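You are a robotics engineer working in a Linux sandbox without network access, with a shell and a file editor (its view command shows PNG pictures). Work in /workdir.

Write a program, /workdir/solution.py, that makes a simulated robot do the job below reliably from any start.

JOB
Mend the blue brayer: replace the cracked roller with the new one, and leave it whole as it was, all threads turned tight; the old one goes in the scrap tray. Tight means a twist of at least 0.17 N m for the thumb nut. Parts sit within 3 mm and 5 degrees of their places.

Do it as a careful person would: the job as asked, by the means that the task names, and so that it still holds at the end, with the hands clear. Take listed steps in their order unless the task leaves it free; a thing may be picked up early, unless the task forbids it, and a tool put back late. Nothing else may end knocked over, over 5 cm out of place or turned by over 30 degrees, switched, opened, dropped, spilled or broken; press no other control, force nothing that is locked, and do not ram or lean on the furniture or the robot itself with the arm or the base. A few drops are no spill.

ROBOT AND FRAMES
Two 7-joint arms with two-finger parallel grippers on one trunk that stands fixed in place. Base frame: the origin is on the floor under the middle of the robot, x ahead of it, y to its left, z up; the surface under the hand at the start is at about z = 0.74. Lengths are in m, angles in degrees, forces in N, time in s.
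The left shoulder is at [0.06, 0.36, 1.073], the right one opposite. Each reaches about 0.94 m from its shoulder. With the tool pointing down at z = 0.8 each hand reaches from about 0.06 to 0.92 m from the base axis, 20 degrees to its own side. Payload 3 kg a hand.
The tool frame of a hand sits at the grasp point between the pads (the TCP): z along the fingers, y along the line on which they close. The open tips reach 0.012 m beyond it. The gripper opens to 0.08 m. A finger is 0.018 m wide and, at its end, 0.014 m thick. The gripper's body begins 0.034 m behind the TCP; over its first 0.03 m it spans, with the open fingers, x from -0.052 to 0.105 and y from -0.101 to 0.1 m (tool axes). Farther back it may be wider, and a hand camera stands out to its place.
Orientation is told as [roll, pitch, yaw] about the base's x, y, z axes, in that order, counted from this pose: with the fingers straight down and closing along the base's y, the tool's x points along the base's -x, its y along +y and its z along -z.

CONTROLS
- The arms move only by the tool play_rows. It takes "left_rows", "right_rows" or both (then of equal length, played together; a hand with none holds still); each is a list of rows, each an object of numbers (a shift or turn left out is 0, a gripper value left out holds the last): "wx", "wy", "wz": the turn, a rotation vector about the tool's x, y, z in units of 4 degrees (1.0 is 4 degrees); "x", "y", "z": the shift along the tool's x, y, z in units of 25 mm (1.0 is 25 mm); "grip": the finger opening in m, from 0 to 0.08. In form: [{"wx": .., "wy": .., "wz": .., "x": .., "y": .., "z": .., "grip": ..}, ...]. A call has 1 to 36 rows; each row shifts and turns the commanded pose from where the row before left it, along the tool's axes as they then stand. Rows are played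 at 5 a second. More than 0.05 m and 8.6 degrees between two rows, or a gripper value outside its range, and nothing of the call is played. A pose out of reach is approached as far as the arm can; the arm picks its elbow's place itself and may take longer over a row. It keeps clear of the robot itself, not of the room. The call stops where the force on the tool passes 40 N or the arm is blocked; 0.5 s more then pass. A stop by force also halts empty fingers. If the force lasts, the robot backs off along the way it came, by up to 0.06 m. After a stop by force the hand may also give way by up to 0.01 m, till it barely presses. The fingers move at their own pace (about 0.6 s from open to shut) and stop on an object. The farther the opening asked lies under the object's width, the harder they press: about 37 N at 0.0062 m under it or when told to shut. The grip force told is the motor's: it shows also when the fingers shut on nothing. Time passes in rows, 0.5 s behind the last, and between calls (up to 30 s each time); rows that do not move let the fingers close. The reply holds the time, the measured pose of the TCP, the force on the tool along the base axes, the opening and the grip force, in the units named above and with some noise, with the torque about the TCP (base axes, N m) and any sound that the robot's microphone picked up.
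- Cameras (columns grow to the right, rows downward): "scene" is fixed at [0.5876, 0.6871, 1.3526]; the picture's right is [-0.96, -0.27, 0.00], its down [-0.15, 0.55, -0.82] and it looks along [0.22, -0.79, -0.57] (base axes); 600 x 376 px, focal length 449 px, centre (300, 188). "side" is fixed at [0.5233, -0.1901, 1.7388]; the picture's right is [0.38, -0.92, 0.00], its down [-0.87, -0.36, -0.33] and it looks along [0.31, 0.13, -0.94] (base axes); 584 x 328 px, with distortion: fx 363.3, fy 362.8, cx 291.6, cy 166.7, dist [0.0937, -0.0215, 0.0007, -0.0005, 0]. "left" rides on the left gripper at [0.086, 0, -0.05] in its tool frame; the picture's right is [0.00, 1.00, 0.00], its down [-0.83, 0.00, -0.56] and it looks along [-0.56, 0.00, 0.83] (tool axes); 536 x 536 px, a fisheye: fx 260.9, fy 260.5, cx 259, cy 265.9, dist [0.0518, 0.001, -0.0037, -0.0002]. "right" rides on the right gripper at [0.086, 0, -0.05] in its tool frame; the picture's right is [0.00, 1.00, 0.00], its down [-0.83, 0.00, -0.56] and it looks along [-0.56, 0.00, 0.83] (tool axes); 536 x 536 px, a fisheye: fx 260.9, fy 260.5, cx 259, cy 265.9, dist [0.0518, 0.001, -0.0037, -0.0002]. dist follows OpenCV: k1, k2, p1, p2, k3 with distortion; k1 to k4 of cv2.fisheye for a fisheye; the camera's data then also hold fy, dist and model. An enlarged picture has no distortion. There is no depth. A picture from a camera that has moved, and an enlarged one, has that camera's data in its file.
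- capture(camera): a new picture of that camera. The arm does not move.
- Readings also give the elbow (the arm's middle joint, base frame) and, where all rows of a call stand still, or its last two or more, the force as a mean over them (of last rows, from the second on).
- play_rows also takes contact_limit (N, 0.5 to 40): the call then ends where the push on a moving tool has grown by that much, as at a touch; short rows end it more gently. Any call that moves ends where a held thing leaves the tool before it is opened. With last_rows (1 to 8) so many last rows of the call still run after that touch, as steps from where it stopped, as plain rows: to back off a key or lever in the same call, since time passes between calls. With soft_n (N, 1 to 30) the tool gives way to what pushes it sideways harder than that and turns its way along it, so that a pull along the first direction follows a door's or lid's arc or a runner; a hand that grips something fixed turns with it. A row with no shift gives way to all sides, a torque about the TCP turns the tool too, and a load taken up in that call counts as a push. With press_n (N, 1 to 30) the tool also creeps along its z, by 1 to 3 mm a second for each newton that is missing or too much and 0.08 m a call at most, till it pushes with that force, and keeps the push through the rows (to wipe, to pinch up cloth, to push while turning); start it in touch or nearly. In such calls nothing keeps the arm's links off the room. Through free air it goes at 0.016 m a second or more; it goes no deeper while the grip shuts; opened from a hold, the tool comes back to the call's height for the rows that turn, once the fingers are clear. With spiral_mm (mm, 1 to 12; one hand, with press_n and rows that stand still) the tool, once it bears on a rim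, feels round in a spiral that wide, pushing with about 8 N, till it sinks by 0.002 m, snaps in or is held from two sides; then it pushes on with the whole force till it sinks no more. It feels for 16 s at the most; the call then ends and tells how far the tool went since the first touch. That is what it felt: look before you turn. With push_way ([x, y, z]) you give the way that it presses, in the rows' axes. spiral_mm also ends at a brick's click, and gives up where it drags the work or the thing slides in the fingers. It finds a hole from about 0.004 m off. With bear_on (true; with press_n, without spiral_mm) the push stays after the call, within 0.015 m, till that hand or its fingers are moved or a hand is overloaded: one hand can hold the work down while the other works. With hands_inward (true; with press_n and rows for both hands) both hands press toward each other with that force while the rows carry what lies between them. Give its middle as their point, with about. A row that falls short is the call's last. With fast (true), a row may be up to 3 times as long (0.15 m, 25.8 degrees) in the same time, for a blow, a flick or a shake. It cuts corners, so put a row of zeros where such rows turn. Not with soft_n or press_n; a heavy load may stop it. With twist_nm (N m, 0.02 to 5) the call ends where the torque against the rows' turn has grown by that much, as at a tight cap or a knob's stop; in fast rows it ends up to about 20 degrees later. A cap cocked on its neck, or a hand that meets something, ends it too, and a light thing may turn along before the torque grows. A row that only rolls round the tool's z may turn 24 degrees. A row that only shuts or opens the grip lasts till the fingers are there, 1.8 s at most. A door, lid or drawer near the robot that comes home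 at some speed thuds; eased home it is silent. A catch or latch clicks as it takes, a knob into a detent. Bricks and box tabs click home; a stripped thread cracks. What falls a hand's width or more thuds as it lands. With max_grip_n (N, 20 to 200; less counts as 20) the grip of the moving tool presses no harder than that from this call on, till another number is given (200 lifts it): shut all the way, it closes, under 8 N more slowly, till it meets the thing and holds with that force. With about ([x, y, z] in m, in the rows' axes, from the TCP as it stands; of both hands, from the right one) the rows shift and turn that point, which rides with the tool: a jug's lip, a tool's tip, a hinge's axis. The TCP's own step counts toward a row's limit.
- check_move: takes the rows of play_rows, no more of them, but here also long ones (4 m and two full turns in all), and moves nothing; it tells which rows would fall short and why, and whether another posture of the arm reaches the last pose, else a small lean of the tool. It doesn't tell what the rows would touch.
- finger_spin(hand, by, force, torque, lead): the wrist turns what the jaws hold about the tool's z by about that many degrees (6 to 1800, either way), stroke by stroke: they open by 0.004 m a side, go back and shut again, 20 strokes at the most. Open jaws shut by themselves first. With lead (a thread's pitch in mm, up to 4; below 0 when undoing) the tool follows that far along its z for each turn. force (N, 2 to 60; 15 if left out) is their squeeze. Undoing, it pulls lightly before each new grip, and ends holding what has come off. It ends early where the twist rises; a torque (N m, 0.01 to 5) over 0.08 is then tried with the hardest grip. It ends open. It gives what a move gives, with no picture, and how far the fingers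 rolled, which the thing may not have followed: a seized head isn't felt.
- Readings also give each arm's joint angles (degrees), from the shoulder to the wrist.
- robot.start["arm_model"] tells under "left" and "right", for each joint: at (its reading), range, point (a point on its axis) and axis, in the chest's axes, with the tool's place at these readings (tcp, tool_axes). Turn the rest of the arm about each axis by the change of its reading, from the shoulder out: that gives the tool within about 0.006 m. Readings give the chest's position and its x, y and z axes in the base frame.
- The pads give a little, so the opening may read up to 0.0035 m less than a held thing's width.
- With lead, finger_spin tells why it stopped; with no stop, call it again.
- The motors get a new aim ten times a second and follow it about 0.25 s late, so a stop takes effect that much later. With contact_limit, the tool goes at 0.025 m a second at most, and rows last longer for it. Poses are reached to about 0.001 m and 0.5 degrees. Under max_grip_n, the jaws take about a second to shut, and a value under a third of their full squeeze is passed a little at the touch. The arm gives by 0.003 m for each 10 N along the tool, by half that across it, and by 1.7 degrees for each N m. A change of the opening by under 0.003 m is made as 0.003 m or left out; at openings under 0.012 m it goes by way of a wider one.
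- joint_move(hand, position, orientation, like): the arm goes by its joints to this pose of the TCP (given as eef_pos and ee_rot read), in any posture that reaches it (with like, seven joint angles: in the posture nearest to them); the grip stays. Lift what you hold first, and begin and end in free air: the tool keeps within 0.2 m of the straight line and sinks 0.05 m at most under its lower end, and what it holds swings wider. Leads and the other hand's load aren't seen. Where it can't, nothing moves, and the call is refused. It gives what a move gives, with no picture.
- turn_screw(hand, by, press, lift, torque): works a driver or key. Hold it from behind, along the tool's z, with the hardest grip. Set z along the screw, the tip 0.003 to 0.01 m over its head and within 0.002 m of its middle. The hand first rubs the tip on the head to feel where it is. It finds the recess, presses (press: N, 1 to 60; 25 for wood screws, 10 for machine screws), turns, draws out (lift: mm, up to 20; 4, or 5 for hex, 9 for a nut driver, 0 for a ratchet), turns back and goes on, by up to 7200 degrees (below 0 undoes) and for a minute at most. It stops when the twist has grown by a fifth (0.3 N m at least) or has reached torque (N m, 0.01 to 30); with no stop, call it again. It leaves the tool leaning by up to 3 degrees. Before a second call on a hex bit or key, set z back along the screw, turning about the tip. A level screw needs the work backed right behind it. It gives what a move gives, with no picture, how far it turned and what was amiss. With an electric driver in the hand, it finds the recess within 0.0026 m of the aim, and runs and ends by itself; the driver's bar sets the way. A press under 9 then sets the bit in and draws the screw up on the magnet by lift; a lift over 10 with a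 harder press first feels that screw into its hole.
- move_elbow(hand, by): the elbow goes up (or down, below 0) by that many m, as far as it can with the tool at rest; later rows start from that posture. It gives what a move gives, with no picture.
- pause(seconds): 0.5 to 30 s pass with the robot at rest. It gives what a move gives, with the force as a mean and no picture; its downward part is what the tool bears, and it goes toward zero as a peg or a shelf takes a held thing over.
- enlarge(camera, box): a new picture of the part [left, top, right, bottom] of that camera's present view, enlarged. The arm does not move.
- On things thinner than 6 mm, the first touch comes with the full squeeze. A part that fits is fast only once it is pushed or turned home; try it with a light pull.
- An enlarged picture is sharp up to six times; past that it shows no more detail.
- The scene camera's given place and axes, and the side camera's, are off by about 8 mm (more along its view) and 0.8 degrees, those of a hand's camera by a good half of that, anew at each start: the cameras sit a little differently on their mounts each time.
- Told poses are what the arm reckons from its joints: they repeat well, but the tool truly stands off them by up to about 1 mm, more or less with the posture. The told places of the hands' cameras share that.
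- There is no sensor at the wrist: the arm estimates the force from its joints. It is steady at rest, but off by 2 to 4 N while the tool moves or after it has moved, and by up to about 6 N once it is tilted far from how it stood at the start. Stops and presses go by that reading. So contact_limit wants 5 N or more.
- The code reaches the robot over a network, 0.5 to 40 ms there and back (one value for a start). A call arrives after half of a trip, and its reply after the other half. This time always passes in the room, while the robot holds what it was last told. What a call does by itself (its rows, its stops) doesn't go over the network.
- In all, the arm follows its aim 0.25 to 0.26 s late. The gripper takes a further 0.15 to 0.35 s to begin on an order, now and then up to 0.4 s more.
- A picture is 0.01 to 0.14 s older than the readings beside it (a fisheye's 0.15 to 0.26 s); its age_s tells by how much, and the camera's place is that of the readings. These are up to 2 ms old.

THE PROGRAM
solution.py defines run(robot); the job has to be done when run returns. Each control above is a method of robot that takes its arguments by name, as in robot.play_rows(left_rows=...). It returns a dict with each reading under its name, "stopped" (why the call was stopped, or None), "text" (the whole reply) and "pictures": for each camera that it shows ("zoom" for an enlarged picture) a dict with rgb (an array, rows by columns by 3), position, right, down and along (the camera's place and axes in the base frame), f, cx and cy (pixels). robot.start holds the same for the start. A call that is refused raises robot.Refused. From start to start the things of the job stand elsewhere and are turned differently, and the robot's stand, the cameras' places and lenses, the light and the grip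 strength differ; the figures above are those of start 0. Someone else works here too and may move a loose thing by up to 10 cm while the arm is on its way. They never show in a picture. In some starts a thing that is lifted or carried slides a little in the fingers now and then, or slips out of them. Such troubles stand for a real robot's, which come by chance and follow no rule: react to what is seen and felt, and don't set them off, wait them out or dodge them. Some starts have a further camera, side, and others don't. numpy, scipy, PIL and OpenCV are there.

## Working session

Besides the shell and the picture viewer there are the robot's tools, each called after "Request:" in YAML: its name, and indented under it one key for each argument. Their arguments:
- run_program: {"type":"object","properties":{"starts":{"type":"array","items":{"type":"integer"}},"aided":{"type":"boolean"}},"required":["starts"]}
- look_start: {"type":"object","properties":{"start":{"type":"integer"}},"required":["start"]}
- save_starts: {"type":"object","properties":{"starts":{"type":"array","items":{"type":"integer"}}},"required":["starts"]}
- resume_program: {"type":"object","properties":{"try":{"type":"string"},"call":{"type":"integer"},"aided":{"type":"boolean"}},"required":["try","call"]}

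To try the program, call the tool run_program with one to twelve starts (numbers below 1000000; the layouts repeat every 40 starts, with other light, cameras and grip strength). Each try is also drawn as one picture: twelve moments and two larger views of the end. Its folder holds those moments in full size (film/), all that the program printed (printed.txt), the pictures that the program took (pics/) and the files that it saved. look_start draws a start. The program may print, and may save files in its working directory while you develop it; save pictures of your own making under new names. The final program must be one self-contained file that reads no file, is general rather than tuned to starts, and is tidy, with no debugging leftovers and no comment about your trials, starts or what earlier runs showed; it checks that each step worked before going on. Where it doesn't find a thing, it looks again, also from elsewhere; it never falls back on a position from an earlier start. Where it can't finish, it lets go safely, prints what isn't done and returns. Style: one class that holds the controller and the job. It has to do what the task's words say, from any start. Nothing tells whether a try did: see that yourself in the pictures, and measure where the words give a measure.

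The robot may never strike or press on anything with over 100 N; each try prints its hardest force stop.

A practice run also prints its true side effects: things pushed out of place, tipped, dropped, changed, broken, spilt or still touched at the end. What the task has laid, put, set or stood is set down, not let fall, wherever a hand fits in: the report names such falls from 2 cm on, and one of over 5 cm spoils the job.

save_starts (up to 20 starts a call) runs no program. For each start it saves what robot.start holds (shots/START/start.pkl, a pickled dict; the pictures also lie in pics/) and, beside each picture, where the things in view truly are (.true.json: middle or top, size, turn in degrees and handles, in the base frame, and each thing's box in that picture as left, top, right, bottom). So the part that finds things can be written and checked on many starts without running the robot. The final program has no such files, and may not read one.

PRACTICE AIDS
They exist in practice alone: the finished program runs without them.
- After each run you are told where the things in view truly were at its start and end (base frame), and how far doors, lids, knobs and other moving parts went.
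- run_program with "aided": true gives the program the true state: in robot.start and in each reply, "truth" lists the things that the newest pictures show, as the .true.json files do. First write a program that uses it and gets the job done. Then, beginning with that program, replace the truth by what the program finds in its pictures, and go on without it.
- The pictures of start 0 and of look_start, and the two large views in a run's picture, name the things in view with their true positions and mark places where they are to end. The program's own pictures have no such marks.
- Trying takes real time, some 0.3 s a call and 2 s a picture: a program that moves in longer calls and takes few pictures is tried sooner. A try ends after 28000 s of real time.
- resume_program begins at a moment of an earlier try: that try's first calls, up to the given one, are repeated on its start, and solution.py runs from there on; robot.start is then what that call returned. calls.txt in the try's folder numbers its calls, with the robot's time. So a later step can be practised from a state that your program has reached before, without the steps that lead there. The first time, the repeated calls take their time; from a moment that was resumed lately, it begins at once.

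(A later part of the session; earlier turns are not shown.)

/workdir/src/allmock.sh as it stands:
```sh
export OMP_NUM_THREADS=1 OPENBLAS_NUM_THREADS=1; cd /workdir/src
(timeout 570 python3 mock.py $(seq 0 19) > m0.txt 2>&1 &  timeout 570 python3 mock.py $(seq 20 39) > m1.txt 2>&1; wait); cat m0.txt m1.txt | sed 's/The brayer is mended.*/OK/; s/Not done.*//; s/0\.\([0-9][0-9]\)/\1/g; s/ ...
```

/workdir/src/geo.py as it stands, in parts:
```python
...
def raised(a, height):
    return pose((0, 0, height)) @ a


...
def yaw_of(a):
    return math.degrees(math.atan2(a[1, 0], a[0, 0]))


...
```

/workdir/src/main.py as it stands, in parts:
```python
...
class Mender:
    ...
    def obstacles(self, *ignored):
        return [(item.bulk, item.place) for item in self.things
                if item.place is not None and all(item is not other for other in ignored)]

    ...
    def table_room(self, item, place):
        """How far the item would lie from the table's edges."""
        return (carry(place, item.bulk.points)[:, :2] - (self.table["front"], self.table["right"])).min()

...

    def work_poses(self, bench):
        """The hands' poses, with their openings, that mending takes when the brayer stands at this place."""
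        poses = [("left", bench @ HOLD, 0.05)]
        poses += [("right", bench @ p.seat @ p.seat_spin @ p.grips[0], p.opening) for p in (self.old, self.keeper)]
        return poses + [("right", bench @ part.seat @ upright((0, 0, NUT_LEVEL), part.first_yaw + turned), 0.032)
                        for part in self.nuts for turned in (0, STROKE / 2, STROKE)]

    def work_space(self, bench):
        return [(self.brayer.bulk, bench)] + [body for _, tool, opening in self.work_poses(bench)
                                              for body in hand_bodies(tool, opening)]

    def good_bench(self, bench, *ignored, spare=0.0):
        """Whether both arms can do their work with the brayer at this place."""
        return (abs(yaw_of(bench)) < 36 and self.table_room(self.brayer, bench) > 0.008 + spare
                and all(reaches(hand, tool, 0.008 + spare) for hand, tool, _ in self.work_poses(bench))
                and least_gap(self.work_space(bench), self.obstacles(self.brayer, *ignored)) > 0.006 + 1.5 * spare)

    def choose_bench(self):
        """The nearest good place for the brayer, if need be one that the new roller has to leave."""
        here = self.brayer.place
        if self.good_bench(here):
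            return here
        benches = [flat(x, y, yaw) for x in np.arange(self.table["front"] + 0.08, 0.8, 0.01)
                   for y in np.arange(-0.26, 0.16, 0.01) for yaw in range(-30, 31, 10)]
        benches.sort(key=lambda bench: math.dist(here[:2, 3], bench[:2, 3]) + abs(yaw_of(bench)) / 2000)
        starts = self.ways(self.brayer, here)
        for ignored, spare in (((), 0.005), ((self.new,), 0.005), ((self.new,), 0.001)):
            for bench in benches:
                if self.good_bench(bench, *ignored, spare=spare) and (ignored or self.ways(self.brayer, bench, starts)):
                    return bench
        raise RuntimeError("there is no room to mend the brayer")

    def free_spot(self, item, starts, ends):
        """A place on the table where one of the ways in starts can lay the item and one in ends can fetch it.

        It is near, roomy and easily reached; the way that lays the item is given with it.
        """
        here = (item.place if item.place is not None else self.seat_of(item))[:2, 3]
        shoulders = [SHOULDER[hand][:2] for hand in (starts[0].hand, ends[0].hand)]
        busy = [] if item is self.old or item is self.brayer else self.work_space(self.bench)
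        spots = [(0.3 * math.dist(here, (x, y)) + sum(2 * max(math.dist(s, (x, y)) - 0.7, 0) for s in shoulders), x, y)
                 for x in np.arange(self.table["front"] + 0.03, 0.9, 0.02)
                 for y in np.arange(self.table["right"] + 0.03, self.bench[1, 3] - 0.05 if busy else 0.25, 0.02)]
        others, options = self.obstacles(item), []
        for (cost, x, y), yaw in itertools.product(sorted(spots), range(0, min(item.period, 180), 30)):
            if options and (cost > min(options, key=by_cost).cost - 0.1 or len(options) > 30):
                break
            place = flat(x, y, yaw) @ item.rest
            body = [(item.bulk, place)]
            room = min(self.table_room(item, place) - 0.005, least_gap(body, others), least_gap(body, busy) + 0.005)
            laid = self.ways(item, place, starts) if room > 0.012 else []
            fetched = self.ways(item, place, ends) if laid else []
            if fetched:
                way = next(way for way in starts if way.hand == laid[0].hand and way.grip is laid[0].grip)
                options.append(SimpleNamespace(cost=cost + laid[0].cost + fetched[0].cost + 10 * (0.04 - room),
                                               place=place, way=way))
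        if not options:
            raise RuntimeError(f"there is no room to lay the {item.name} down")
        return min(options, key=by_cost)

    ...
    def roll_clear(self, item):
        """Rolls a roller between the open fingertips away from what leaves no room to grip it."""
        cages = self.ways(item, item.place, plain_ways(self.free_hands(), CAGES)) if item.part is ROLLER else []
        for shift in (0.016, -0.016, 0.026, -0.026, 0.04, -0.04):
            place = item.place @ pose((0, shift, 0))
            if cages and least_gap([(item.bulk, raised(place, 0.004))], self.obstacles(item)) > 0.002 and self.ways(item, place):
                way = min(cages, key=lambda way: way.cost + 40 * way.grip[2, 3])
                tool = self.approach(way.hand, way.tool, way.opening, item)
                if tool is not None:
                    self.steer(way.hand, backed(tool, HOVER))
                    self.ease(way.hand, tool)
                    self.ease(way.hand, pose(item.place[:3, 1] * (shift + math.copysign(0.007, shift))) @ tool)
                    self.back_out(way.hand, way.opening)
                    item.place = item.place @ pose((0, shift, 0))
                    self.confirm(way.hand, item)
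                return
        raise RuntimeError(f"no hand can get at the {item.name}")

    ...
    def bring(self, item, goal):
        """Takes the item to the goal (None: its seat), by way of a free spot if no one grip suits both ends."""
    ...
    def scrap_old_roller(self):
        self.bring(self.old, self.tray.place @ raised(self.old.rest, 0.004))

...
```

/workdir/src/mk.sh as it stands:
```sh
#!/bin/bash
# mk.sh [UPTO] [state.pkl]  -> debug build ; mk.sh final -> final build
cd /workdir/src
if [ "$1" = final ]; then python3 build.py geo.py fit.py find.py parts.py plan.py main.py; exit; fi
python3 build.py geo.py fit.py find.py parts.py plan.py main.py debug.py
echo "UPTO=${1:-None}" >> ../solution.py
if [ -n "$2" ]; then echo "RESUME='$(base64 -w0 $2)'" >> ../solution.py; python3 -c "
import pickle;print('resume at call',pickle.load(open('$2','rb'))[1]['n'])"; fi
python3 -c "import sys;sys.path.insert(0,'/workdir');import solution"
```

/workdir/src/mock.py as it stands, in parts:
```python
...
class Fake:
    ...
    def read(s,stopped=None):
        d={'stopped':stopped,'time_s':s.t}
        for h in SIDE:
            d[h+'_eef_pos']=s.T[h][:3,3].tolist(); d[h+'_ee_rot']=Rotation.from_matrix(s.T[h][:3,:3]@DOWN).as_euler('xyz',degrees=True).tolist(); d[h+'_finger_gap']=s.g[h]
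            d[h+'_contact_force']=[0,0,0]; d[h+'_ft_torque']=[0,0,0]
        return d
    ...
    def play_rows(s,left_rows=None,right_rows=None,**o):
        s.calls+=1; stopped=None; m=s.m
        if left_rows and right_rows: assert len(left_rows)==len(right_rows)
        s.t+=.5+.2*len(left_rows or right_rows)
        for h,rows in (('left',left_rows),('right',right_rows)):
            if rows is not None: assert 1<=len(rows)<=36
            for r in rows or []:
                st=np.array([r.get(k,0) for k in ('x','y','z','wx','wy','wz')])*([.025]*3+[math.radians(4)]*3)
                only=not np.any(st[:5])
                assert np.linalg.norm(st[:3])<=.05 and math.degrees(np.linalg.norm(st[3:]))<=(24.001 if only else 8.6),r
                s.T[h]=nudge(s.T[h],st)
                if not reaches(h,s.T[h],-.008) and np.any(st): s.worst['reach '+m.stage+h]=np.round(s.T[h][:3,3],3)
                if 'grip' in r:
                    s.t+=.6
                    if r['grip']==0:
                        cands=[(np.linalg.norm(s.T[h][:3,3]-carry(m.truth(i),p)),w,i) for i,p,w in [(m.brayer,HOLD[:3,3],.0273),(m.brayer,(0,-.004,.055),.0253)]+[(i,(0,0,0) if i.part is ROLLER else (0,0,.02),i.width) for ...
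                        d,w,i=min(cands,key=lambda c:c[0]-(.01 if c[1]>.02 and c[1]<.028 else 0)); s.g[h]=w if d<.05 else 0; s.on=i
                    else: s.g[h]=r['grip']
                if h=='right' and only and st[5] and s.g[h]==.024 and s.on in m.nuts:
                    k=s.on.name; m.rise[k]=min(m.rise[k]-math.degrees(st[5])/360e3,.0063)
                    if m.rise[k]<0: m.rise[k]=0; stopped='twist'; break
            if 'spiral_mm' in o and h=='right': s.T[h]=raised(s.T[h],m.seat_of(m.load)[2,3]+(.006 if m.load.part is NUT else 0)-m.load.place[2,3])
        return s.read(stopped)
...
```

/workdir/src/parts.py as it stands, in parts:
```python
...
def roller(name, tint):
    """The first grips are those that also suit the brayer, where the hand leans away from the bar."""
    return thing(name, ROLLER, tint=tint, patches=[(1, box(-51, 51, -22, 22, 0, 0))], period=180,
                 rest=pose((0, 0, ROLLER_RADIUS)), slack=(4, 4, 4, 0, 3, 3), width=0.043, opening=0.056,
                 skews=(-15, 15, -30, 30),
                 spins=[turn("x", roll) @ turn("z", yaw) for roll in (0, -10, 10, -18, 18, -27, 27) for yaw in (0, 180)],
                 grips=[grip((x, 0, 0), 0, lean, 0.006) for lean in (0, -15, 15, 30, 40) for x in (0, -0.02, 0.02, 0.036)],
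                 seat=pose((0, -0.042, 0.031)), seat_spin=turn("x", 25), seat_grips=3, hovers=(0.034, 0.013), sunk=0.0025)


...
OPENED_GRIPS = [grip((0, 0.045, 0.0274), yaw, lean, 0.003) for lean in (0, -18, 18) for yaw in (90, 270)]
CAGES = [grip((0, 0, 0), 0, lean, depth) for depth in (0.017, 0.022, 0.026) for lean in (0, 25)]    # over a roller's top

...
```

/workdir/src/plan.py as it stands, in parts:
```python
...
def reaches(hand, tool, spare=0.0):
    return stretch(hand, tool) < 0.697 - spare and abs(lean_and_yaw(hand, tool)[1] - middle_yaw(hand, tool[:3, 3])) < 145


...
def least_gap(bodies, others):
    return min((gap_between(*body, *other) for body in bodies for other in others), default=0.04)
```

```bash
cd /workdir/src; python3 - <<'E'
s=open('parts.py').read()
s=s.replace("for depth in (0.017, 0.022, 0.026) for lean in (0, 25)]","for depth in (0.017, 0.022, 0.026) for lean in (0, -22, 25)]")
s=s.replace("for lean in (0, -15, 15, 30, 40) for x in (0, -0.02, 0.02, 0.036)]","for lean in (0, -15, 15, -24, 30, 40) for x in (0, -0.02, 0.02, -0.036, 0.036)]")
open('parts.py','w').write(s)
s=open('main.py').read()
s=s.replace('''        return (abs(yaw_of(bench)) < 36 and self.table_room(self.brayer, bench) > 0.008 + spare
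                and all(reaches(hand, tool, 0.008 + spare) for hand, tool, _ in self.work_poses(bench))
                and least_gap(self.work_space(bench), self.obstacles(self.brayer, *ignored)) > 0.006 + 1.5 * spare)
''','''        others = self.obstacles(self.brayer, *ignored) + [(self.old.bulk, self.scrap_place())]
        return (abs(yaw_of(bench)) < 36 and self.table_room(self.brayer, bench) > 0.008 + spare
                and all(reaches(hand, tool, 0.006 + spare) for hand, tool, _ in self.work_poses(bench))
                and least_gap(self.work_space(bench), others) > 0.004 + 1.5 * spare)
''')
s=s.replace('''    def work_poses(self''','''    def scrap_place(self):
        return self.tray.place @ raised(self.old.rest, 0.004)

    def work_poses(self''')
s=s.replace("self.bring(self.old, self.tray.place @ raised(self.old.rest, 0.004))","self.bring(self.old, self.scrap_place())")
s=s.replace('''        if self.good_bench(here):
            return here
''','''        if self.good_bench(here, spare=0.002 if self.bench is None else 0):
            return here
''')
s=s.replace("((), 0.005), ((self.new,), 0.005), ((self.new,), 0.001))","((), 0.006), ((self.new,), 0.006), ((self.new,), 0.002))")
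s=s.replace("least_gap(body, busy) + 0.005)","least_gap(body, busy))")
s=s.replace("for shift in (0.016, -0.016, 0.026, -0.026, 0.04, -0.04):","for shift in (0.018, -0.018, 0.024, -0.024, 0.03, -0.03, 0.04, -0.04):")
open('main.py','w').write(s)
s=open('mock.py').read()
s=s.replace("(m.brayer,(0,-.004,.055),.0253)]","(m.brayer,(0,-.004,.055),.0253),(m.brayer,(0,.045,.027),.0273)]")
open('mock.py','w').write(s)
E
bash allmock.sh; sed 's/r:nea[^ ]* r:far[^ ]* //' m.txt | grep -v " OK "; grep -c OK m.txt; awk '{n=gsub(/:bra/,"");k=gsub(/:new/,"");c=gsub(/:cra/,""); printf "%s:b%d n%d c%d  ", $2,n,k,c}' m.txt; grep "== 3[47]" m.txt; grep reach m.txt
```

```text
40
0:b2 n1 c2  1:b2 n0 c1  2:b2 n1 c2  3:b2 n0 c2  4:b2 n0 c2  5:b2 n0 c2  6:b2 n0 c2  7:b2 n0 c2  8:b2 n0 c2  9:b2 n0 c2  10:b2 n0 c2  11:b2 n1 c2  12:b2 n0 c2  13:b2 n1 c2  14:b2 n0 c2  15:b2 n0 c2  16:b2 n0 c1  17:b2 n0 c2  18:b2 n1 c2  19:b0 n0 c1  20:b2 n1 c2  21:b2 n1 c2  22:b2 n0 c2  23:b2 n1 c2  24:b2 n0 c2  25:b2 n0 c2  26:b0 n1 c2  27:b2 n0 c2  28:b2 n0 c1  29:b2 n1 c2  30:b2 n0 c2  31:b2 n0 c2  32:b0 n0 c2  33:b2 n0 c2  34:b2 n1 c2  35:b2 n0 c2  36:b2 n0 c2  37:b2 n1 c1  38:b2 n1 c1  39:b2 n0 c1  == 34 B(66,-00,10) N(64,-35,71) 52 OK r:new(63,-46,0) l:bra(66,00,19) r:nea(57,-08,29) r:far(63,-14,59) r:kee(73,-18,0) r:cra(57,06,89) l:cra(71,25,3) l:bra(66,-00,11) | t 778 cpu [0.1, 5.2, 9.5, 0.6, 0.0]
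== 37 B(69,07,-9) N(81,-14,63) 57 OK ROLL r:new(70,-12,59) r:bra(68,05,-30) r:nea(62,-18,30) r:far(72,-24,59) r:kee(68,-32,0) l:cra(76,35,3) r:bra(69,07,-9) | t 781 cpu [0.1, 3.9, 0.5, 0.4, 0.0]
```

```bash
cd /workdir/src; ./mk.sh
```

```text
(no output)
```

Request:
run_program:
  starts: [46,120,59,117]
  aided: true

```text
start 46: the program ran to its end; ended at 835 s after 478 calls; force stops 0; side effects: none; picture: runs/026_start46/film.png
truly, at the start (base frame, m): brayer frame middle [0.619, -0.106, 0.766], turned 1.0 degrees; new roller middle [0.775, -0.205, 0.762], turned -131.0 degrees; keeper plate middle [0.621, -0.17, 0.786], turned 1.0 degrees; thumb nut middle [0.57, -0.149, 0.789], turned 1.0 degrees; thumb nut middle [0.67, -0.147, 0.789], turned 1.0 degrees; cracked roller middle [0.621, -0.19, 0.77], turned 1.0 degrees; scrap top [0.71, 0.2, 0.744], turned -87.0 degrees; scrap tray middle [0.71, 0.2, 0.755], turned -87.0 degrees; roller cradle middle [0.71, -0.34, 0.758], turned 0.0 degrees
truly, at the end (base frame, m): brayer frame middle [0.636, -0.111, 0.766], turned -10.0 degrees; new roller middle [0.621, -0.194, 0.77], turned 170.0 degrees; keeper plate middle [0.625, -0.176, 0.786], turned -10.0 degrees; thumb nut middle [0.579, -0.144, 0.789], turned -24.0 degrees; thumb nut middle [0.677, -0.162, 0.791], turned -64.0 degrees; cracked roller middle [0.711, 0.2, 0.766], turned 3.0 degrees; scrap top [0.711, 0.2, 0.744], turned -87.0 degrees; roller cradle middle [0.71, -0.34, 0.758], turned 0.0 degrees; scrap tray middle [0.711, 0.2, 0.755], turned -87.0 degrees
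FAILED step 10 call 473 RuntimeError: the far thumb nut is not on its stud

start 120: the program ran to its end; ended at 109 s after 61 calls; force stops 0; side effects: none; picture: runs/026_start120/film.png
truly, at the start (base frame, m): brayer frame middle [0.789, -0.077, 0.766], turned -17.0 degrees; new roller middle [0.941, -0.281, 0.762], turned -37.0 degrees; keeper plate middle [0.769, -0.139, 0.786], turned -17.0 degrees; thumb nut middle [0.728, -0.102, 0.789], turned -17.0 degrees; thumb nut middle [0.824, -0.132, 0.789], turned -17.0 degrees; cracked roller middle [0.764, -0.157, 0.77], turned -17.0 degrees; scrap top [0.81, 0.2, 0.744], turned -87.0 degrees; scrap tray middle [0.81, 0.2, 0.755], turned -87.0 degrees; roller cradle middle [0.81, -0.34, 0.758], turned 0.0 degrees
truly, at the end (base frame, m): brayer frame middle [0.789, -0.077, 0.766], turned -17.0 degrees; new roller middle [0.953, -0.272, 0.762], turned -23.0 degrees; keeper plate middle [0.769, -0.139, 0.786], turned -17.0 degrees; thumb nut middle [0.728, -0.102, 0.789], turned -17.0 degrees; thumb nut middle [0.824, -0.132, 0.789], turned -17.0 degrees; cracked roller middle [0.764, -0.157, 0.77], turned -17.0 degrees; scrap top [0.81, 0.2, 0.744], turned -87.0 degrees; roller cradle middle [0.81, -0.34, 0.758], turned 0.0 degrees
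FAILED step 1 call 60 RuntimeError: no hand can get at the new roller

start 59: the program crashed; ended at 106 s after 65 calls; force stops 0; side effects: br frame is still touched; picture: runs/026_start59/film.png
truly, at the start (base frame, m): brayer frame middle [0.668, 0.035, 0.766], turned -34.0 degrees; new roller middle [0.797, -0.243, 0.77], turned -32.0 degrees; keeper plate middle [0.632, -0.019, 0.786], turned -34.0 degrees; thumb nut middle [0.603, 0.028, 0.789], turned -34.0 degrees; thumb nut middle [0.686, -0.028, 0.789], turned -34.0 degrees; cracked roller middle [0.622, -0.035, 0.77], turned -34.0 degrees; scrap top [0.71, 0.3, 0.744], turned -87.0 degrees; scrap tray middle [0.71, 0.3, 0.755], turned -87.0 degrees; roller cradle middle [0.776, -0.277, 0.758], turned -32.0 degrees
truly, at the end (base frame, m): brayer frame middle [0.669, 0.034, 0.766], turned -35.0 degrees; new roller middle [0.797, -0.243, 0.77], turned -32.0 degrees; keeper plate middle [0.632, -0.019, 0.786], turned -35.0 degrees; thumb nut middle [0.604, 0.028, 0.789], turned -35.0 degrees; thumb nut middle [0.686, -0.029, 0.789], turned -35.0 degrees; cracked roller middle [0.621, -0.035, 0.77], turned -35.0 degrees; scrap top [0.71, 0.3, 0.744], turned -87.0 degrees; scrap tray middle [0.71, 0.3, 0.755], turned -87.0 degrees; leaflet middle [1.032, 0.119, 0.873], turned -92.0 degrees; roller cradle middle [0.776, -0.277, 0.758], turned -32.0 degrees
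FAILED step 2 call 61 RuntimeError: the right hand is held up on its way
Traceback (most recent call last):
  File "solution.py", line 1475, in run
    LOG=open('log.txt','w'); Logged(robot).run(); LOG.close()
                             ~~~~~~~~~~~~~~~~~^^
  File "solution.py", line 1454, in run
    if not UPTO: s.withdraw()
                 ~~~~~~~~~~^^
  File "solution.py", line 1363, in withdraw
    self.release_brayer()
    ~~~~~~~~~~~~~~~~~~~^^
  File "solution.py", line 1330, in release_brayer
    self.travel("right", REST["right"])
    ~~~~~~~~~~~^^^^^^^^^^^^^^^^^^^^^^^^
  File "solution.py", line 754, in travel
    raise RuntimeError(f"the {hand} hand is held up on its way")
RuntimeError: the right hand is held up on its way

start 117: the program ran to its end; ended at 83 s after 48 calls; force stops 0; side effects: none; picture: runs/026_start117/film.png
truly, at the start (base frame, m): brayer frame middle [0.699, 0.109, 0.766], turned -10.0 degrees; new roller middle [0.813, -0.146, 0.768], turned 63.0 degrees; keeper plate middle [0.688, 0.045, 0.786], turned -10.0 degrees; thumb nut middle [0.642, 0.076, 0.789], turned -10.0 degrees; thumb nut middle [0.741, 0.059, 0.789], turned -10.0 degrees; cracked roller middle [0.684, 0.026, 0.77], turned -10.0 degrees; scrap top [0.76, 0.35, 0.744], turned -87.0 degrees; scrap tray middle [0.76, 0.35, 0.755], turned -87.0 degrees; roller cradle middle [0.834, -0.165, 0.758], turned -26.0 degrees
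truly, at the end (base frame, m): brayer frame middle [0.699, 0.109, 0.766], turned -10.0 degrees; new roller middle [0.813, -0.146, 0.768], turned 63.0 degrees; keeper plate middle [0.688, 0.045, 0.786], turned -10.0 degrees; thumb nut middle [0.642, 0.076, 0.789], turned -10.0 degrees; thumb nut middle [0.741, 0.059, 0.789], turned -10.0 degrees; cracked roller middle [0.684, 0.026, 0.77], turned -10.0 degrees; scrap top [0.76, 0.35, 0.744], turned -87.0 degrees; scrap tray middle [0.76, 0.35, 0.755], turned -87.0 degrees
FAILED step 1 call 47 RuntimeError: no hand can get at the new roller
```

```bash
cd /workdir/runs; cut -c1-210 026_start46/log.txt | sed -n 12,175p
```

```text
  46   75.6 match new roller 1 True share [0.76] step [ 0.1  1.   2.4 -0.   0.1 -0.2] err[ 0.4 -0.2  0.3] yaw 48.5/-131.0 tilt 0
  46   75.6 spot right new roller True [ 775.4 -205.2  762.3][ 0.  -0.2 48.5] err[ 0.4 -0.2  0.3] yaw 48.5/-131.0 tilt 0 cpu 0.7 [0.76]
  48   79.0 match roller cradle 1 True share [0.69] step [-0.5 -0.6 -0.  -0.   0.   0. ] err[-0.9  0.1 -0. ] yaw 179.6/0.0 tilt 0
  48   79.0 spot right roller cradle True [ 709.1 -339.9  740. ][ -0.    0.  179.6] err[-0.9  0.1 -0. ] yaw 179.6/0.0 tilt 0 cpu 2.4 [0.69]
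  48   79.0 =========== STEP 1 cpu 14
  48   79.0 choose_bench -> [ 625. -150.  740.][  0.   0. -10.] gaps 0.08 0.08 F [-0.5, 1.6, 1.6]
  48   79.0 take brayer Way(right,[ 620.3 -151.7  796.5][180.    0.  -89.1])
  53   85.3  match brayer 2 True share [0.74] step [-0.2  0.1  0.  -0.  -0.   0. ] err[0.3 0.3 0. ] yaw 0.9/1.0 tilt 0
  56   87.8   steer miss 3 [-0.7  0.3 -0.5 -0.5  0.1 -0.3]
  57   90.8   ease right [ 620.  -151.7  796.5][-180.    -0.   -89.1] -> 0.0013 gaps 0.08 0.0361 F [-1.6, -0.1, 1.6]
  58   91.9  close_on right [ 620.  -151.7  796.5][-180.    -0.   -89.1] -> True gaps 0.08 0.0252 F [-0.8, -0.6, 2.4]
  58   91.9 take -> True
  58   91.9 lay [ 625. -150.  740.][  0.   0. -10.]
  62   94.6  match brayer 2 True share [0.7] step [-0.1  0.7  0.5  0.5 -0.   0.1] err[ 0.6 -0.3  0.7] yaw -10.0/-9.0 tilt 0
  66   98.2  ease right [ 624.3 -154.1  794.6][ 180.    -0.5 -100.1] -> 0.0021 gaps 0.08 0.0252 F [-1.2, -1.1, -2.8]
  71  101.7  match brayer 2 True share [0.71] step [ 0.  -0.3  0.  -0.   0.   0. ] err[0.3 0.1 0. ] yaw -10.0/-9.0 tilt 0
  71  101.7 lay -> True
  71  101.7 choose_bench -> [ 625.  -150.3  740. ][ -0.   0. -10.] gaps 0.08 0.0363 F [-0.7, 0.5, 0.5]
  76  112.2 match brayer 1 True share [0.5, 0.5] step [ 0.8 -2.4  0.   0.  -0.  -0.3] err[ 0.8 -2.4  0. ] yaw -10.3/-9.0 tilt 0
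  79  114.7  steer miss 3 [0.4 0.3 0.4 0.  0.4 0.1]
  80  117.6  ease left [647.1 -32.7 766. ][180.   20.   79.7] -> 0.0006 gaps 0.05 0.0363 F [-0.3, -1.8, -0.3]
  81  118.8 close_on left [647.1 -32.7 766. ][180.   20.   79.7] -> True gaps 0.0275 0.0363 F [-0.2, -1.9, -0.3]
  81  118.8 =========== STEP 2 cpu 16
  81  118.8 unscrew near thumb nut
  85  124.4  match brayer 1 True share [0.7] step [-0.5  1.5 -0.   0.  -0.  -0.7] err[ 0.1 -0.9  0. ] yaw -11.0/-10.0 tilt 0
  89  129.7  ease right [ 576.  -141.6  803. ][-180.   -0. -101.] -> 0.0006 gaps 0.0273 0.0323 F [0.6, -1.0, 1.9]
  92  132.0   match brayer 1 True share [0.7] step [ 0.1 -0.2 -0.  -0.  -0.  -0. ] err[ 0.2 -1.1  0. ] yaw -11.1/-10.0 tilt 0
  92  132.0   match near thumb nut 1 True share [0.73] step [ 0.1 -0.1  0.5  0.   0.   0. ] err[0.2 0.4 0.5] yaw 78.9/-10.0 tilt 0
  92  132.0  nut_rise near thumb nut -> 0.0005 gaps 0.0273 0.0323 F [1.0, -0.2, 0.5]
  98  148.3   match brayer 1 True share [0.68] step [-0.1 -0.3 -0.  -0.  -0.  -0.1] err[ 0.1 -0.4  0. ] yaw -11.1/-10.0 tilt 0
  98  148.3   match near thumb nut 1 True share [0.76] step [ 0.1 -0.1  1.   0.   0.   0. ] err[-0.9  0.1  0.5] yaw 78.9/-19.0 tilt 0
  98  148.3  nut_rise near thumb nut -> 0.0015 gaps 0.0273 0.0315 F [0.2, 0.7, 0.6]
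 119  233.3   match brayer 1 True share [0.67] step [ 0.1 -0.7 -0.  -0.  -0.  -0.2] err[ 0.2 -1.1  0. ] yaw -11.3/-10.0 tilt 0
 119  233.3   match near thumb nut 1 True share [0.74] step [ 0.1 -0.3  4.9  0.   0.   0. ] err[-0.8  0.5  0.5] yaw 78.7/-20.0 tilt 0
 119  233.3  nut_rise near thumb nut -> 0.0065 gaps 0.0267 0.0317 F [-2.2, -1.0, -0.1]
 121  235.5   ease right [ 576.5 -141.8  810.7][-179.7    0.2 -101. ] -> 0.0007 gaps 0.0267 0.0239 F [-0.5, -0.3, -0.3]
 123  236.6  lift_off near thumb nut -> True gaps 0.0267 0.0239 F [-0.5, -0.3, -0.2]
 123  236.6 set_aside near thumb nut [Way(right,)]
 123  236.6  lay [ 575. -353.  740.][0. 0. 0.]
 126  242.0   match near thumb nut 1 True share [0.71] step [ 1.4 -0.6  0.1 -0.   0.   0. ] err[1.4 0.6 0.4] yaw -0.1/-99.0 tilt 1
 129  244.2   steer miss 3 [ 0.4  0.5  0.1 -0.2  0.1  0.1]
 130  245.4   ease right [ 574.4 -352.9  754.1][-179.7    0.2 -179.7] -> 0.0014 gaps 0.0267 0.0239 F [-0.7, -0.7, 3.2]
 134  248.8   match near thumb nut 1 True share [0.67] step [-0.2  0.2 -0.  -0.   0.   0. ] err[ 0.8  0.2 -0. ] yaw 0.0/-99.0 tilt 0
 134  248.8  lay -> True
 134  248.8 =========== STEP 3 cpu 18
 134  248.8 unscrew far thumb nut
 139  254.5  match brayer 2 True share [0.68] step [ 0.7  1.4  0.  -0.   0.   0.8] err[0.5 0.2 0. ] yaw -10.5/-10.0 tilt 0
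 143  259.9  ease right [ 675.1 -160.1  803. ][-180.    -0.  -100.5] -> 0.0010 gaps 0.0267 0.0319 F [0.4, -0.2, 0.7]
 146  262.3   match brayer 1 True share [0.7] step [-0.4 -0.2 -0.  -0.  -0.   0.2] err[-0.   0.2  0. ] yaw -10.3/-10.0 tilt 0
 146  262.3   match far thumb nut 1 True share [0.73] step [ 0.1 -0.   0.4  0.   0.   0. ] err[-0.3  1.   0.4] yaw 79.7/-10.0 tilt 0
 146  262.3  nut_rise far thumb nut -> 0.0004 gaps 0.0267 0.0319 F [0.4, -0.3, 0.3]
 152  278.6   match brayer 1 True share [0.68] step [ 0.4  0.2 -0.  -0.   0.  -0.1] err[0.5 0.2 0. ] yaw -10.4/-10.0 tilt 0
 152  278.6   match far thumb nut 1 True share [0.75] step [ 0.1  0.   1.1 -0.   0.   0. ] err[0.1 1.  0.5] yaw 79.6/-8.0 tilt 0
 152  278.6  nut_rise far thumb nut -> 0.0015 gaps 0.0265 0.0317 F [-0.4, -0.2, 0.1]
 173  365.6   match brayer 1 True share [0.68] step [ 0.6  0.1  0.   0.  -0.  -0.1] err[0.3 1.2 0. ] yaw -10.5/-10.0 tilt 0
 173  365.6   match far thumb nut 1 True share [0.7] step [ 0.1 -0.5  5.2  0.   0.   0. ] err[-0.7 -0.2  0.8] yaw 79.5/5.0 tilt 0
 173  365.6  nut_rise far thumb nut -> 0.0068 gaps 0.0252 0.0319 F [-0.8, 0.1, -0.8]
 175  367.8   ease right [ 675.5 -159.9  811.1][-179.6    0.2 -100.2] -> 0.0007 gaps 0.0252 0.0235 F [-0.8, 1.0, -1.4]
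 177  368.8  lift_off far thumb nut -> True gaps 0.0252 0.0235 F [-0.8, 1.0, -1.3]
 177  368.8 set_aside far thumb nut [Way(right,)]
 177  368.8  lay [ 595. -413.  740.][0. 0. 0.]
 180  374.7   match far thumb nut 1 True share [0.71] step [ 1.1  0.5  0.1  0.1  0.3 -0. ] err[1.  0.4 0.5] yaw -30.2/-104.0 tilt 1
 184  378.0   ease right [ 594.1 -412.7  754.5][-179.5    0.5  150.3] -> 0.0016 gaps 0.0252 0.0235 F [-0.6, -0.3, 5.9]
 188  381.9   match far thumb nut 1 True share [0.73] step [-0.7 -0.6 -0.   0.   0.   0. ] err[ 1.3 -0.6 -0. ] yaw 0.0/-104.0 tilt 0
 188  381.9  lay -> True
 188  381.9 =========== STEP 4 cpu 20
 188  381.9 set_aside keeper plate [Way(right,)]
 188  381.9  take keeper plate Way(right,[ 625.9 -155.   796.5][-180.    -0.  -100.5])
 192  388.3   match brayer 2 True share [0.73] step [ 0.  -0.6  0.  -0.  -0.  -0.3] err[0.4 0.6 0. ] yaw -10.9/-10.0 tilt 0
 196  393.6    ease right [ 625.7 -155.6  796.5][-180.    -0.  -100.9] -> 0.0005 gaps 0.0252 0.0357 F [-0.5, -1.3, 1.1]
 197  394.7   close_on right [ 625.7 -155.6  796.5][-180.    -0.  -100.9] -> True gaps 0.0252 0.0252 F [0.1, -1.0, 1.5]
 197  394.7  take -> True
 197  394.7  lay [ 695. -473.  740.][0. 0. 0.]
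 201  400.8   match keeper plate 2 True share [0.71] step [ 0.   0.8 -0.2 -0.  -0.  -0.3] err[-0.6  0.8  0.4] yaw -0.6/0.0 tilt 0
 204  403.1   steer miss 3 [ 0.4  0.8 -0.2  0.   0.3  0.2]
 205  404.4   ease right [ 695.  -477.8  759.2][180.    0.  -89.7] -> 0.0020 gaps 0.0252 0.0252 F [-1.1, -0.4, 4.0]
 210  407.8   match keeper plate 2 True share [0.8] step [ 1.1  0.1  0.  -0.  -0.   0.2] err[0.1 1.1 0. ] yaw 0.2/1.0 tilt 0
 210  407.8  lay -> True
 213  415.0 =========== STEP 5 cpu 21
 213  415.0 bring cracked roller [710.6 200.5 765.9][ 0.  -0.   2.8]
 213  415.0  choose_bench -> [ 626.5 -151.7  740. ][ -0.   -0.  -10.9] gaps 0.0502 0.0363 F [0.8, -1.1, 0.3]
 213  415.0  set_aside cracked roller [Way(left,[710.6 200.5 771.9][ 180.     0.  -177.2]),Way(left,[730.6 201.5 771.9][ 180.     0.  -177.2])]
 213  415.0   take cracked roller Way(right,[ 618.1 -195.4  776.4][155.    0.  169.1])
 218  426.9    match brayer 1 True share [0.74] step [ 0.5 -0.   0.  -0.   0.   0.1] err[0.9 0.5 0. ] yaw -10.8/-10.0 tilt 0
 221  429.2     steer miss 3 [-0.9 -0.5  0.6 -0.2  0.3 -0.2]
 222  432.1     ease right [ 618.6 -195.5  776.4][155.    0.  169.2] -> 0.0010 gaps 0.0502 0.0563 F [-1.2, 0.6, 2.6]
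 223  433.7    close_on right [ 618.6 -195.5  776.4][155.    0.  169.2] -> True gaps 0.0502 0.0428 F [-1.1, 0.3, 2.2]
 223  433.7   take -> True
 223  433.7   lay [615.   67.  761.9][  0.   0. 150.]
 227  439.4    match cracked roller 2 True share [0.82] step [ 0.4 -0.2  0.4 -0.   0.6 -0.1] err[-0.9 -0.3  1. ] yaw -29.8/-29.0 tilt 25
 230  441.7    steer miss 3 [-0.1  0.6 -0.2 -0.2 -0.1 -0.2]
 231  442.8    ease right [614.7  67.4 766. ][180.    0.6 150.1] -> 0.0025 gaps 0.0502 0.0428 F [-0.2, 0.7, 3.1]
 235  446.5    match cracked roller 1 True share [0.73] step [0.7 1.  0.4 0.  0.1 0.2] err[-0.1  0.5  0.3] yaw 150.2/-29.0 tilt 22
 235  446.5   lay -> True
 235  446.5  take cracked roller Way(left,[613.9  66.5 768.3][-180.     0.1  150.2])
 240  456.9   match cracked roller 1 True share [0.7] step [-0.6 -0.2  0.1  0.  -0.1  0.4] err[0.5 0.4 0.4] yaw 150.6/-29.0 tilt 22
 244  462.1    ease left [614.5  66.4 768.4][-180.    -0.   150.6] -> 0.0001 gaps 0.0561 0.0559 F [-1.7, -0.6, 2.3]
 245  463.7   close_on left [614.5  66.4 768.4][-180.    -0.   150.6] -> True gaps 0.0428 0.0559 F [-1.7, -0.6, 2.3]
 245  463.7  take -> True
 245  463.7  lay [710.6 200.5 765.9][ 0.  -0.   2.8]
 249  467.8   match cracked roller 2 True share [0.8] step [0.  0.3 0.1 0.  0.  0.3] err[-0.1  0.3  0.9] yaw 3.1/3.0 tilt 22
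 252  470.2   steer miss 3 [ 0.3 -0.8 -0.5  0.1  0.1  0.1]
 253  471.9    ! {'contact_limit': 9} stopped in row 4 (left hand): the force on the tool changed by as much as was asked; the commanded pose now lies on the row's line, as far along as the tool got ["stopped i
 253  471.9   ease left [710.6 200.2 770.3][-180.     0.  -177.5] -> 0.0023 gaps 0.0428 0.0559 F [-1.5, -0.6, 2.2]
 257  475.4   match cracked roller 1 True share [0.74] step [ 0.6 -0.3  0.6 -0.  -0.1  0.3] err[0.2 0.2 0.5] yaw 3.2/3.0 tilt 22
 257  475.4  lay -> True
 257  475.4 =========== STEP 6 cpu 25
 257  475.4 choose_bench -> [ 627.  -151.8  740. ][ -0.   -0.  -10.8] gaps 0.0559 0.0559 F [-1.5, -0.6, 2.1]
 261  481.9 match brayer 1 True share [0.46, 0.46] step [-0.2 -2.9  0.   0.  -0.   0.4] err[-0.1 -2.4  0. ] yaw -10.4/-10.0 tilt 0
 263  485.8  ease left [648.4 -34.7 766. ][180.   20.   79.6] -> 0.0012 gaps 0.0498 0.0559 F [-0.5, -0.7, 2.5]
 264  486.9 close_on left [648.4 -34.7 766. ][180.   20.   79.6] -> True gaps 0.0273 0.0559 F [-0.5, -0.7, 2.4]
 264  486.9 =========== STEP 7 cpu 25
 264  486.9 bring new roller None
 264  486.9  take new roller Way(right,[ 775.4 -205.2  768.3][ 180.     0.2 -131.5])
 267  491.4   match new roller 1 True share [0.74] step [ 0.2  0.7 -0.2 -0.   0.   0. ] err[0.  0.5 0.1] yaw 48.5/-131.0 tilt 0
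 270  493.7    steer miss 3 [-0.5 -0.3  0.  -0.2  0.2 -0.2]
 271  496.6    ease right [ 775.  -204.6  768.1][ 180.     0.2 -131.5] -> 0.0012 gaps 0.0273 0.0559 F [-0.3, -0.6, 1.2]
 272  498.2   close_on right [ 775.  -204.6  768.1][ 180.     0.2 -131.5] -> True gaps 0.0273 0.0428 F [0.1, -0.1, 0.5]
 272  498.2  take -> True
 272  498.2  insert
 276  504.3   steer miss 3 [-0.5 -0.3 -0.2  0.2  0.1 -0.1]
 280  505.3   match new roller 3 True share [0.75] step [-0.8  0.7 -0.6  0.1  0.1 -0.3] err[0.2 0.7 0.5] yaw -10.5/170.0 tilt 25
 280  505.3   match brayer 3 True share [0.69] step [-0.2  2.7  0.  -0.   0.  -0.6] err[0.6 0.3 0. ] yaw -11.1/-11.0 tilt 0
 283  508.0   steer miss 3 [-0.7 -0.6 -0.4  0.1  0.2  0. ]
 286  510.5   steer miss 3 [ 0.4 -0.3 -0.6  0.   0.2  0.2]
 290  511.6   match new roller 3 True share [0.73] step [-0.1 -0.4  0.1 -0.  -0.  -0. ] err[-0.2  0.1  0.3] yaw -11.1/169.0 tilt 25
 290  511.6   match brayer 3 True share [0.74] step [ 0.2 -0.3 -0.  -0.   0.  -0.1] err[ 0.8 -0.   0. ] yaw -11.1/-11.0 tilt 0
 293  514.1   steer miss 3 [-0.7  0.7  0.9 -0.2  0.2 -0. ]
 294  515.8    ! {'contact_limit': 9} stopped in row 4 (right hand): the force on the tool changed by as much as was asked; the commanded pose now lies on the row's line, as far along as the tool got ["stopped 
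 294  515.8   ease right [ 618.8 -196.6  775.7][155.    0.2 169.1] -> 0.0015 gaps 0.0273 0.0428 F [-0.6, -1.0, 0.1]
 299  519.2    match brayer 2 True share [0.78] step [ 0.1 -0.  -0.  -0.   0.  -0.1] err[ 0.9 -0.1  0. ] yaw -11.2/-11.0 tilt 0
 299  519.2    match new roller 2 True share [0.77] step [-0.4  0.   0.2  0.   0.1  0.1] err[0.3 0.7 1.2] yaw -11.1/169.0 tilt 22
 299  519.2   seated right new roller -> True gaps 0.0273 0.0559 F [-1.1, 0.4, -0.3]
 299  519.2  insert -> True
 299  519.2 =========== STEP 8 cpu 26
 299  519.2 bring keeper plate None
 299  519.2  take keeper plate Way(right,[ 696.1 -476.9  760.5][-180.    -0.   -89.8])
 304  526.0   match keeper plate 2 True share [0.8] step [-0.1 -0.1  0.  -0.  -0.  -0.1] err[0. 1. 0.] yaw 0.0/1.0 tilt 0
 307  528.4    steer miss 3 [ 0.7  0.  -0.3 -0.1 -0.4 -0.2]
 308  531.3    ease right [ 696.  -477.   760.5][-180.   -0.  -90.] -> 0.0008 gaps 0.0273 0.0357 F [-1.5, -1.4, 1.5]
 309  532.4   close_on right [ 696.  -477.   760.5][-180.   -0.  -90.] -> True gaps 0.0273 0.0252 F [-2.1, -0.8, 1.0]
 309  532.4  take -> True
 309  532.4  insert
 316  540.6   match keeper plate 2 True share [0.75] step [ 0.3  0.5  0.7  0.2  0.3 -0.1] err[0.5 1.3 0. ] yaw -11.5/-11.0 tilt 0
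 316  540.6   match brayer 2 True share [0.68] step [-0.5 -0.3 -0.   0.   0.  -0. ] err[ 0.4 -0.2 -0. ] yaw -11.3/-11.0 tilt 0
 319  543.1   steer miss 3 [-0.4 -0.5  1.   0.1  0.2  0.2]
 325  546.2   match keeper plate 2 True share [0.71] step [ 0.   0.   0.3  0.1 -0.1 -0.1] err[ 0.2  0.9 -0.2] yaw -11.5/-11.0 tilt 0
 325  546.2   match brayer 2 True share [0.74] step [ 0.2 -0.1 -0.   0.  -0.   0.1] err[-0.4 -0.4 -0. ] yaw -11.2/-11.0 tilt 0
 328  548.7   steer miss 3 [-0.5  1.1  0.4  0.2  0.  -0.2]
 329  550.2   ease right [ 625.2 -156.8  794.5][-179.8   -0.3 -101. ] -> 0.0014 gaps 0.0273 0.0252 F [-1.8, 1.1, 2.5]
 334  553.7    match brayer 2 True share [0.58, 0.59] step [ 0.4  0.  -0.   0.  -0.   0.1] err[-0.1 -0.4 -0. ] yaw -11.1/-11.0 tilt 0
 334  553.7    match keeper plate 2 True share [0.83] step [ 0.2 -0.8 -0.2 -0.2 -0.   0.1] err[-0.3  1.  -0.1] yaw -11.0/-11.0 tilt 0
 334  553.7   seated right keeper plate -> True gaps 0.0273 0.0363 F [-0.6, 0.0, -1.9]
 334  553.7  insert -> True
 334  553.7 =========== STEP 9 cpu 28
 334  553.7 bring near thumb nut None
 334  553.7  take near thumb nut Way(right,[ 574.8 -352.8  761.5][-180.   -0. -180.])
 337  558.5   match near thumb nut 1 True share [0.68] step [-0.1 -0.  -0.  -0.   0.  -0. ] err[ 0.7  0.2 -0. ] yaw 0.0/-99.0 tilt 0
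 341  563.7    ease right [ 574.7 -352.8  761.5][-180.   -0. -180.] -> 0.0009 gaps 0.0273 0.0363 F [0.1, 0.4, 1.1]
 342  564.6   close_on right [ 574.7 -352.8  761.5][-180.   -0. -180.] -> True gaps 0.0273 0.0235 F [0.2, 0.3, 0.9]
 342  564.6  take -> True
 342  564.6  insert
 345  569.1   match near thumb nut 1 True share [0.71] step [ 0.4 -0.2  0.2 -0.   0.1 -0. ] err[ 0.4  1.3 -0.7] yaw 78.7/-21.0 tilt 0
 345  569.1   match brayer 1 True share [0.69] step [ 0.2 -0.9  0.  -0.   0.   0.1] err[-0.2 -1.3 -0. ] yaw -10.9/-10.0 tilt 0
```

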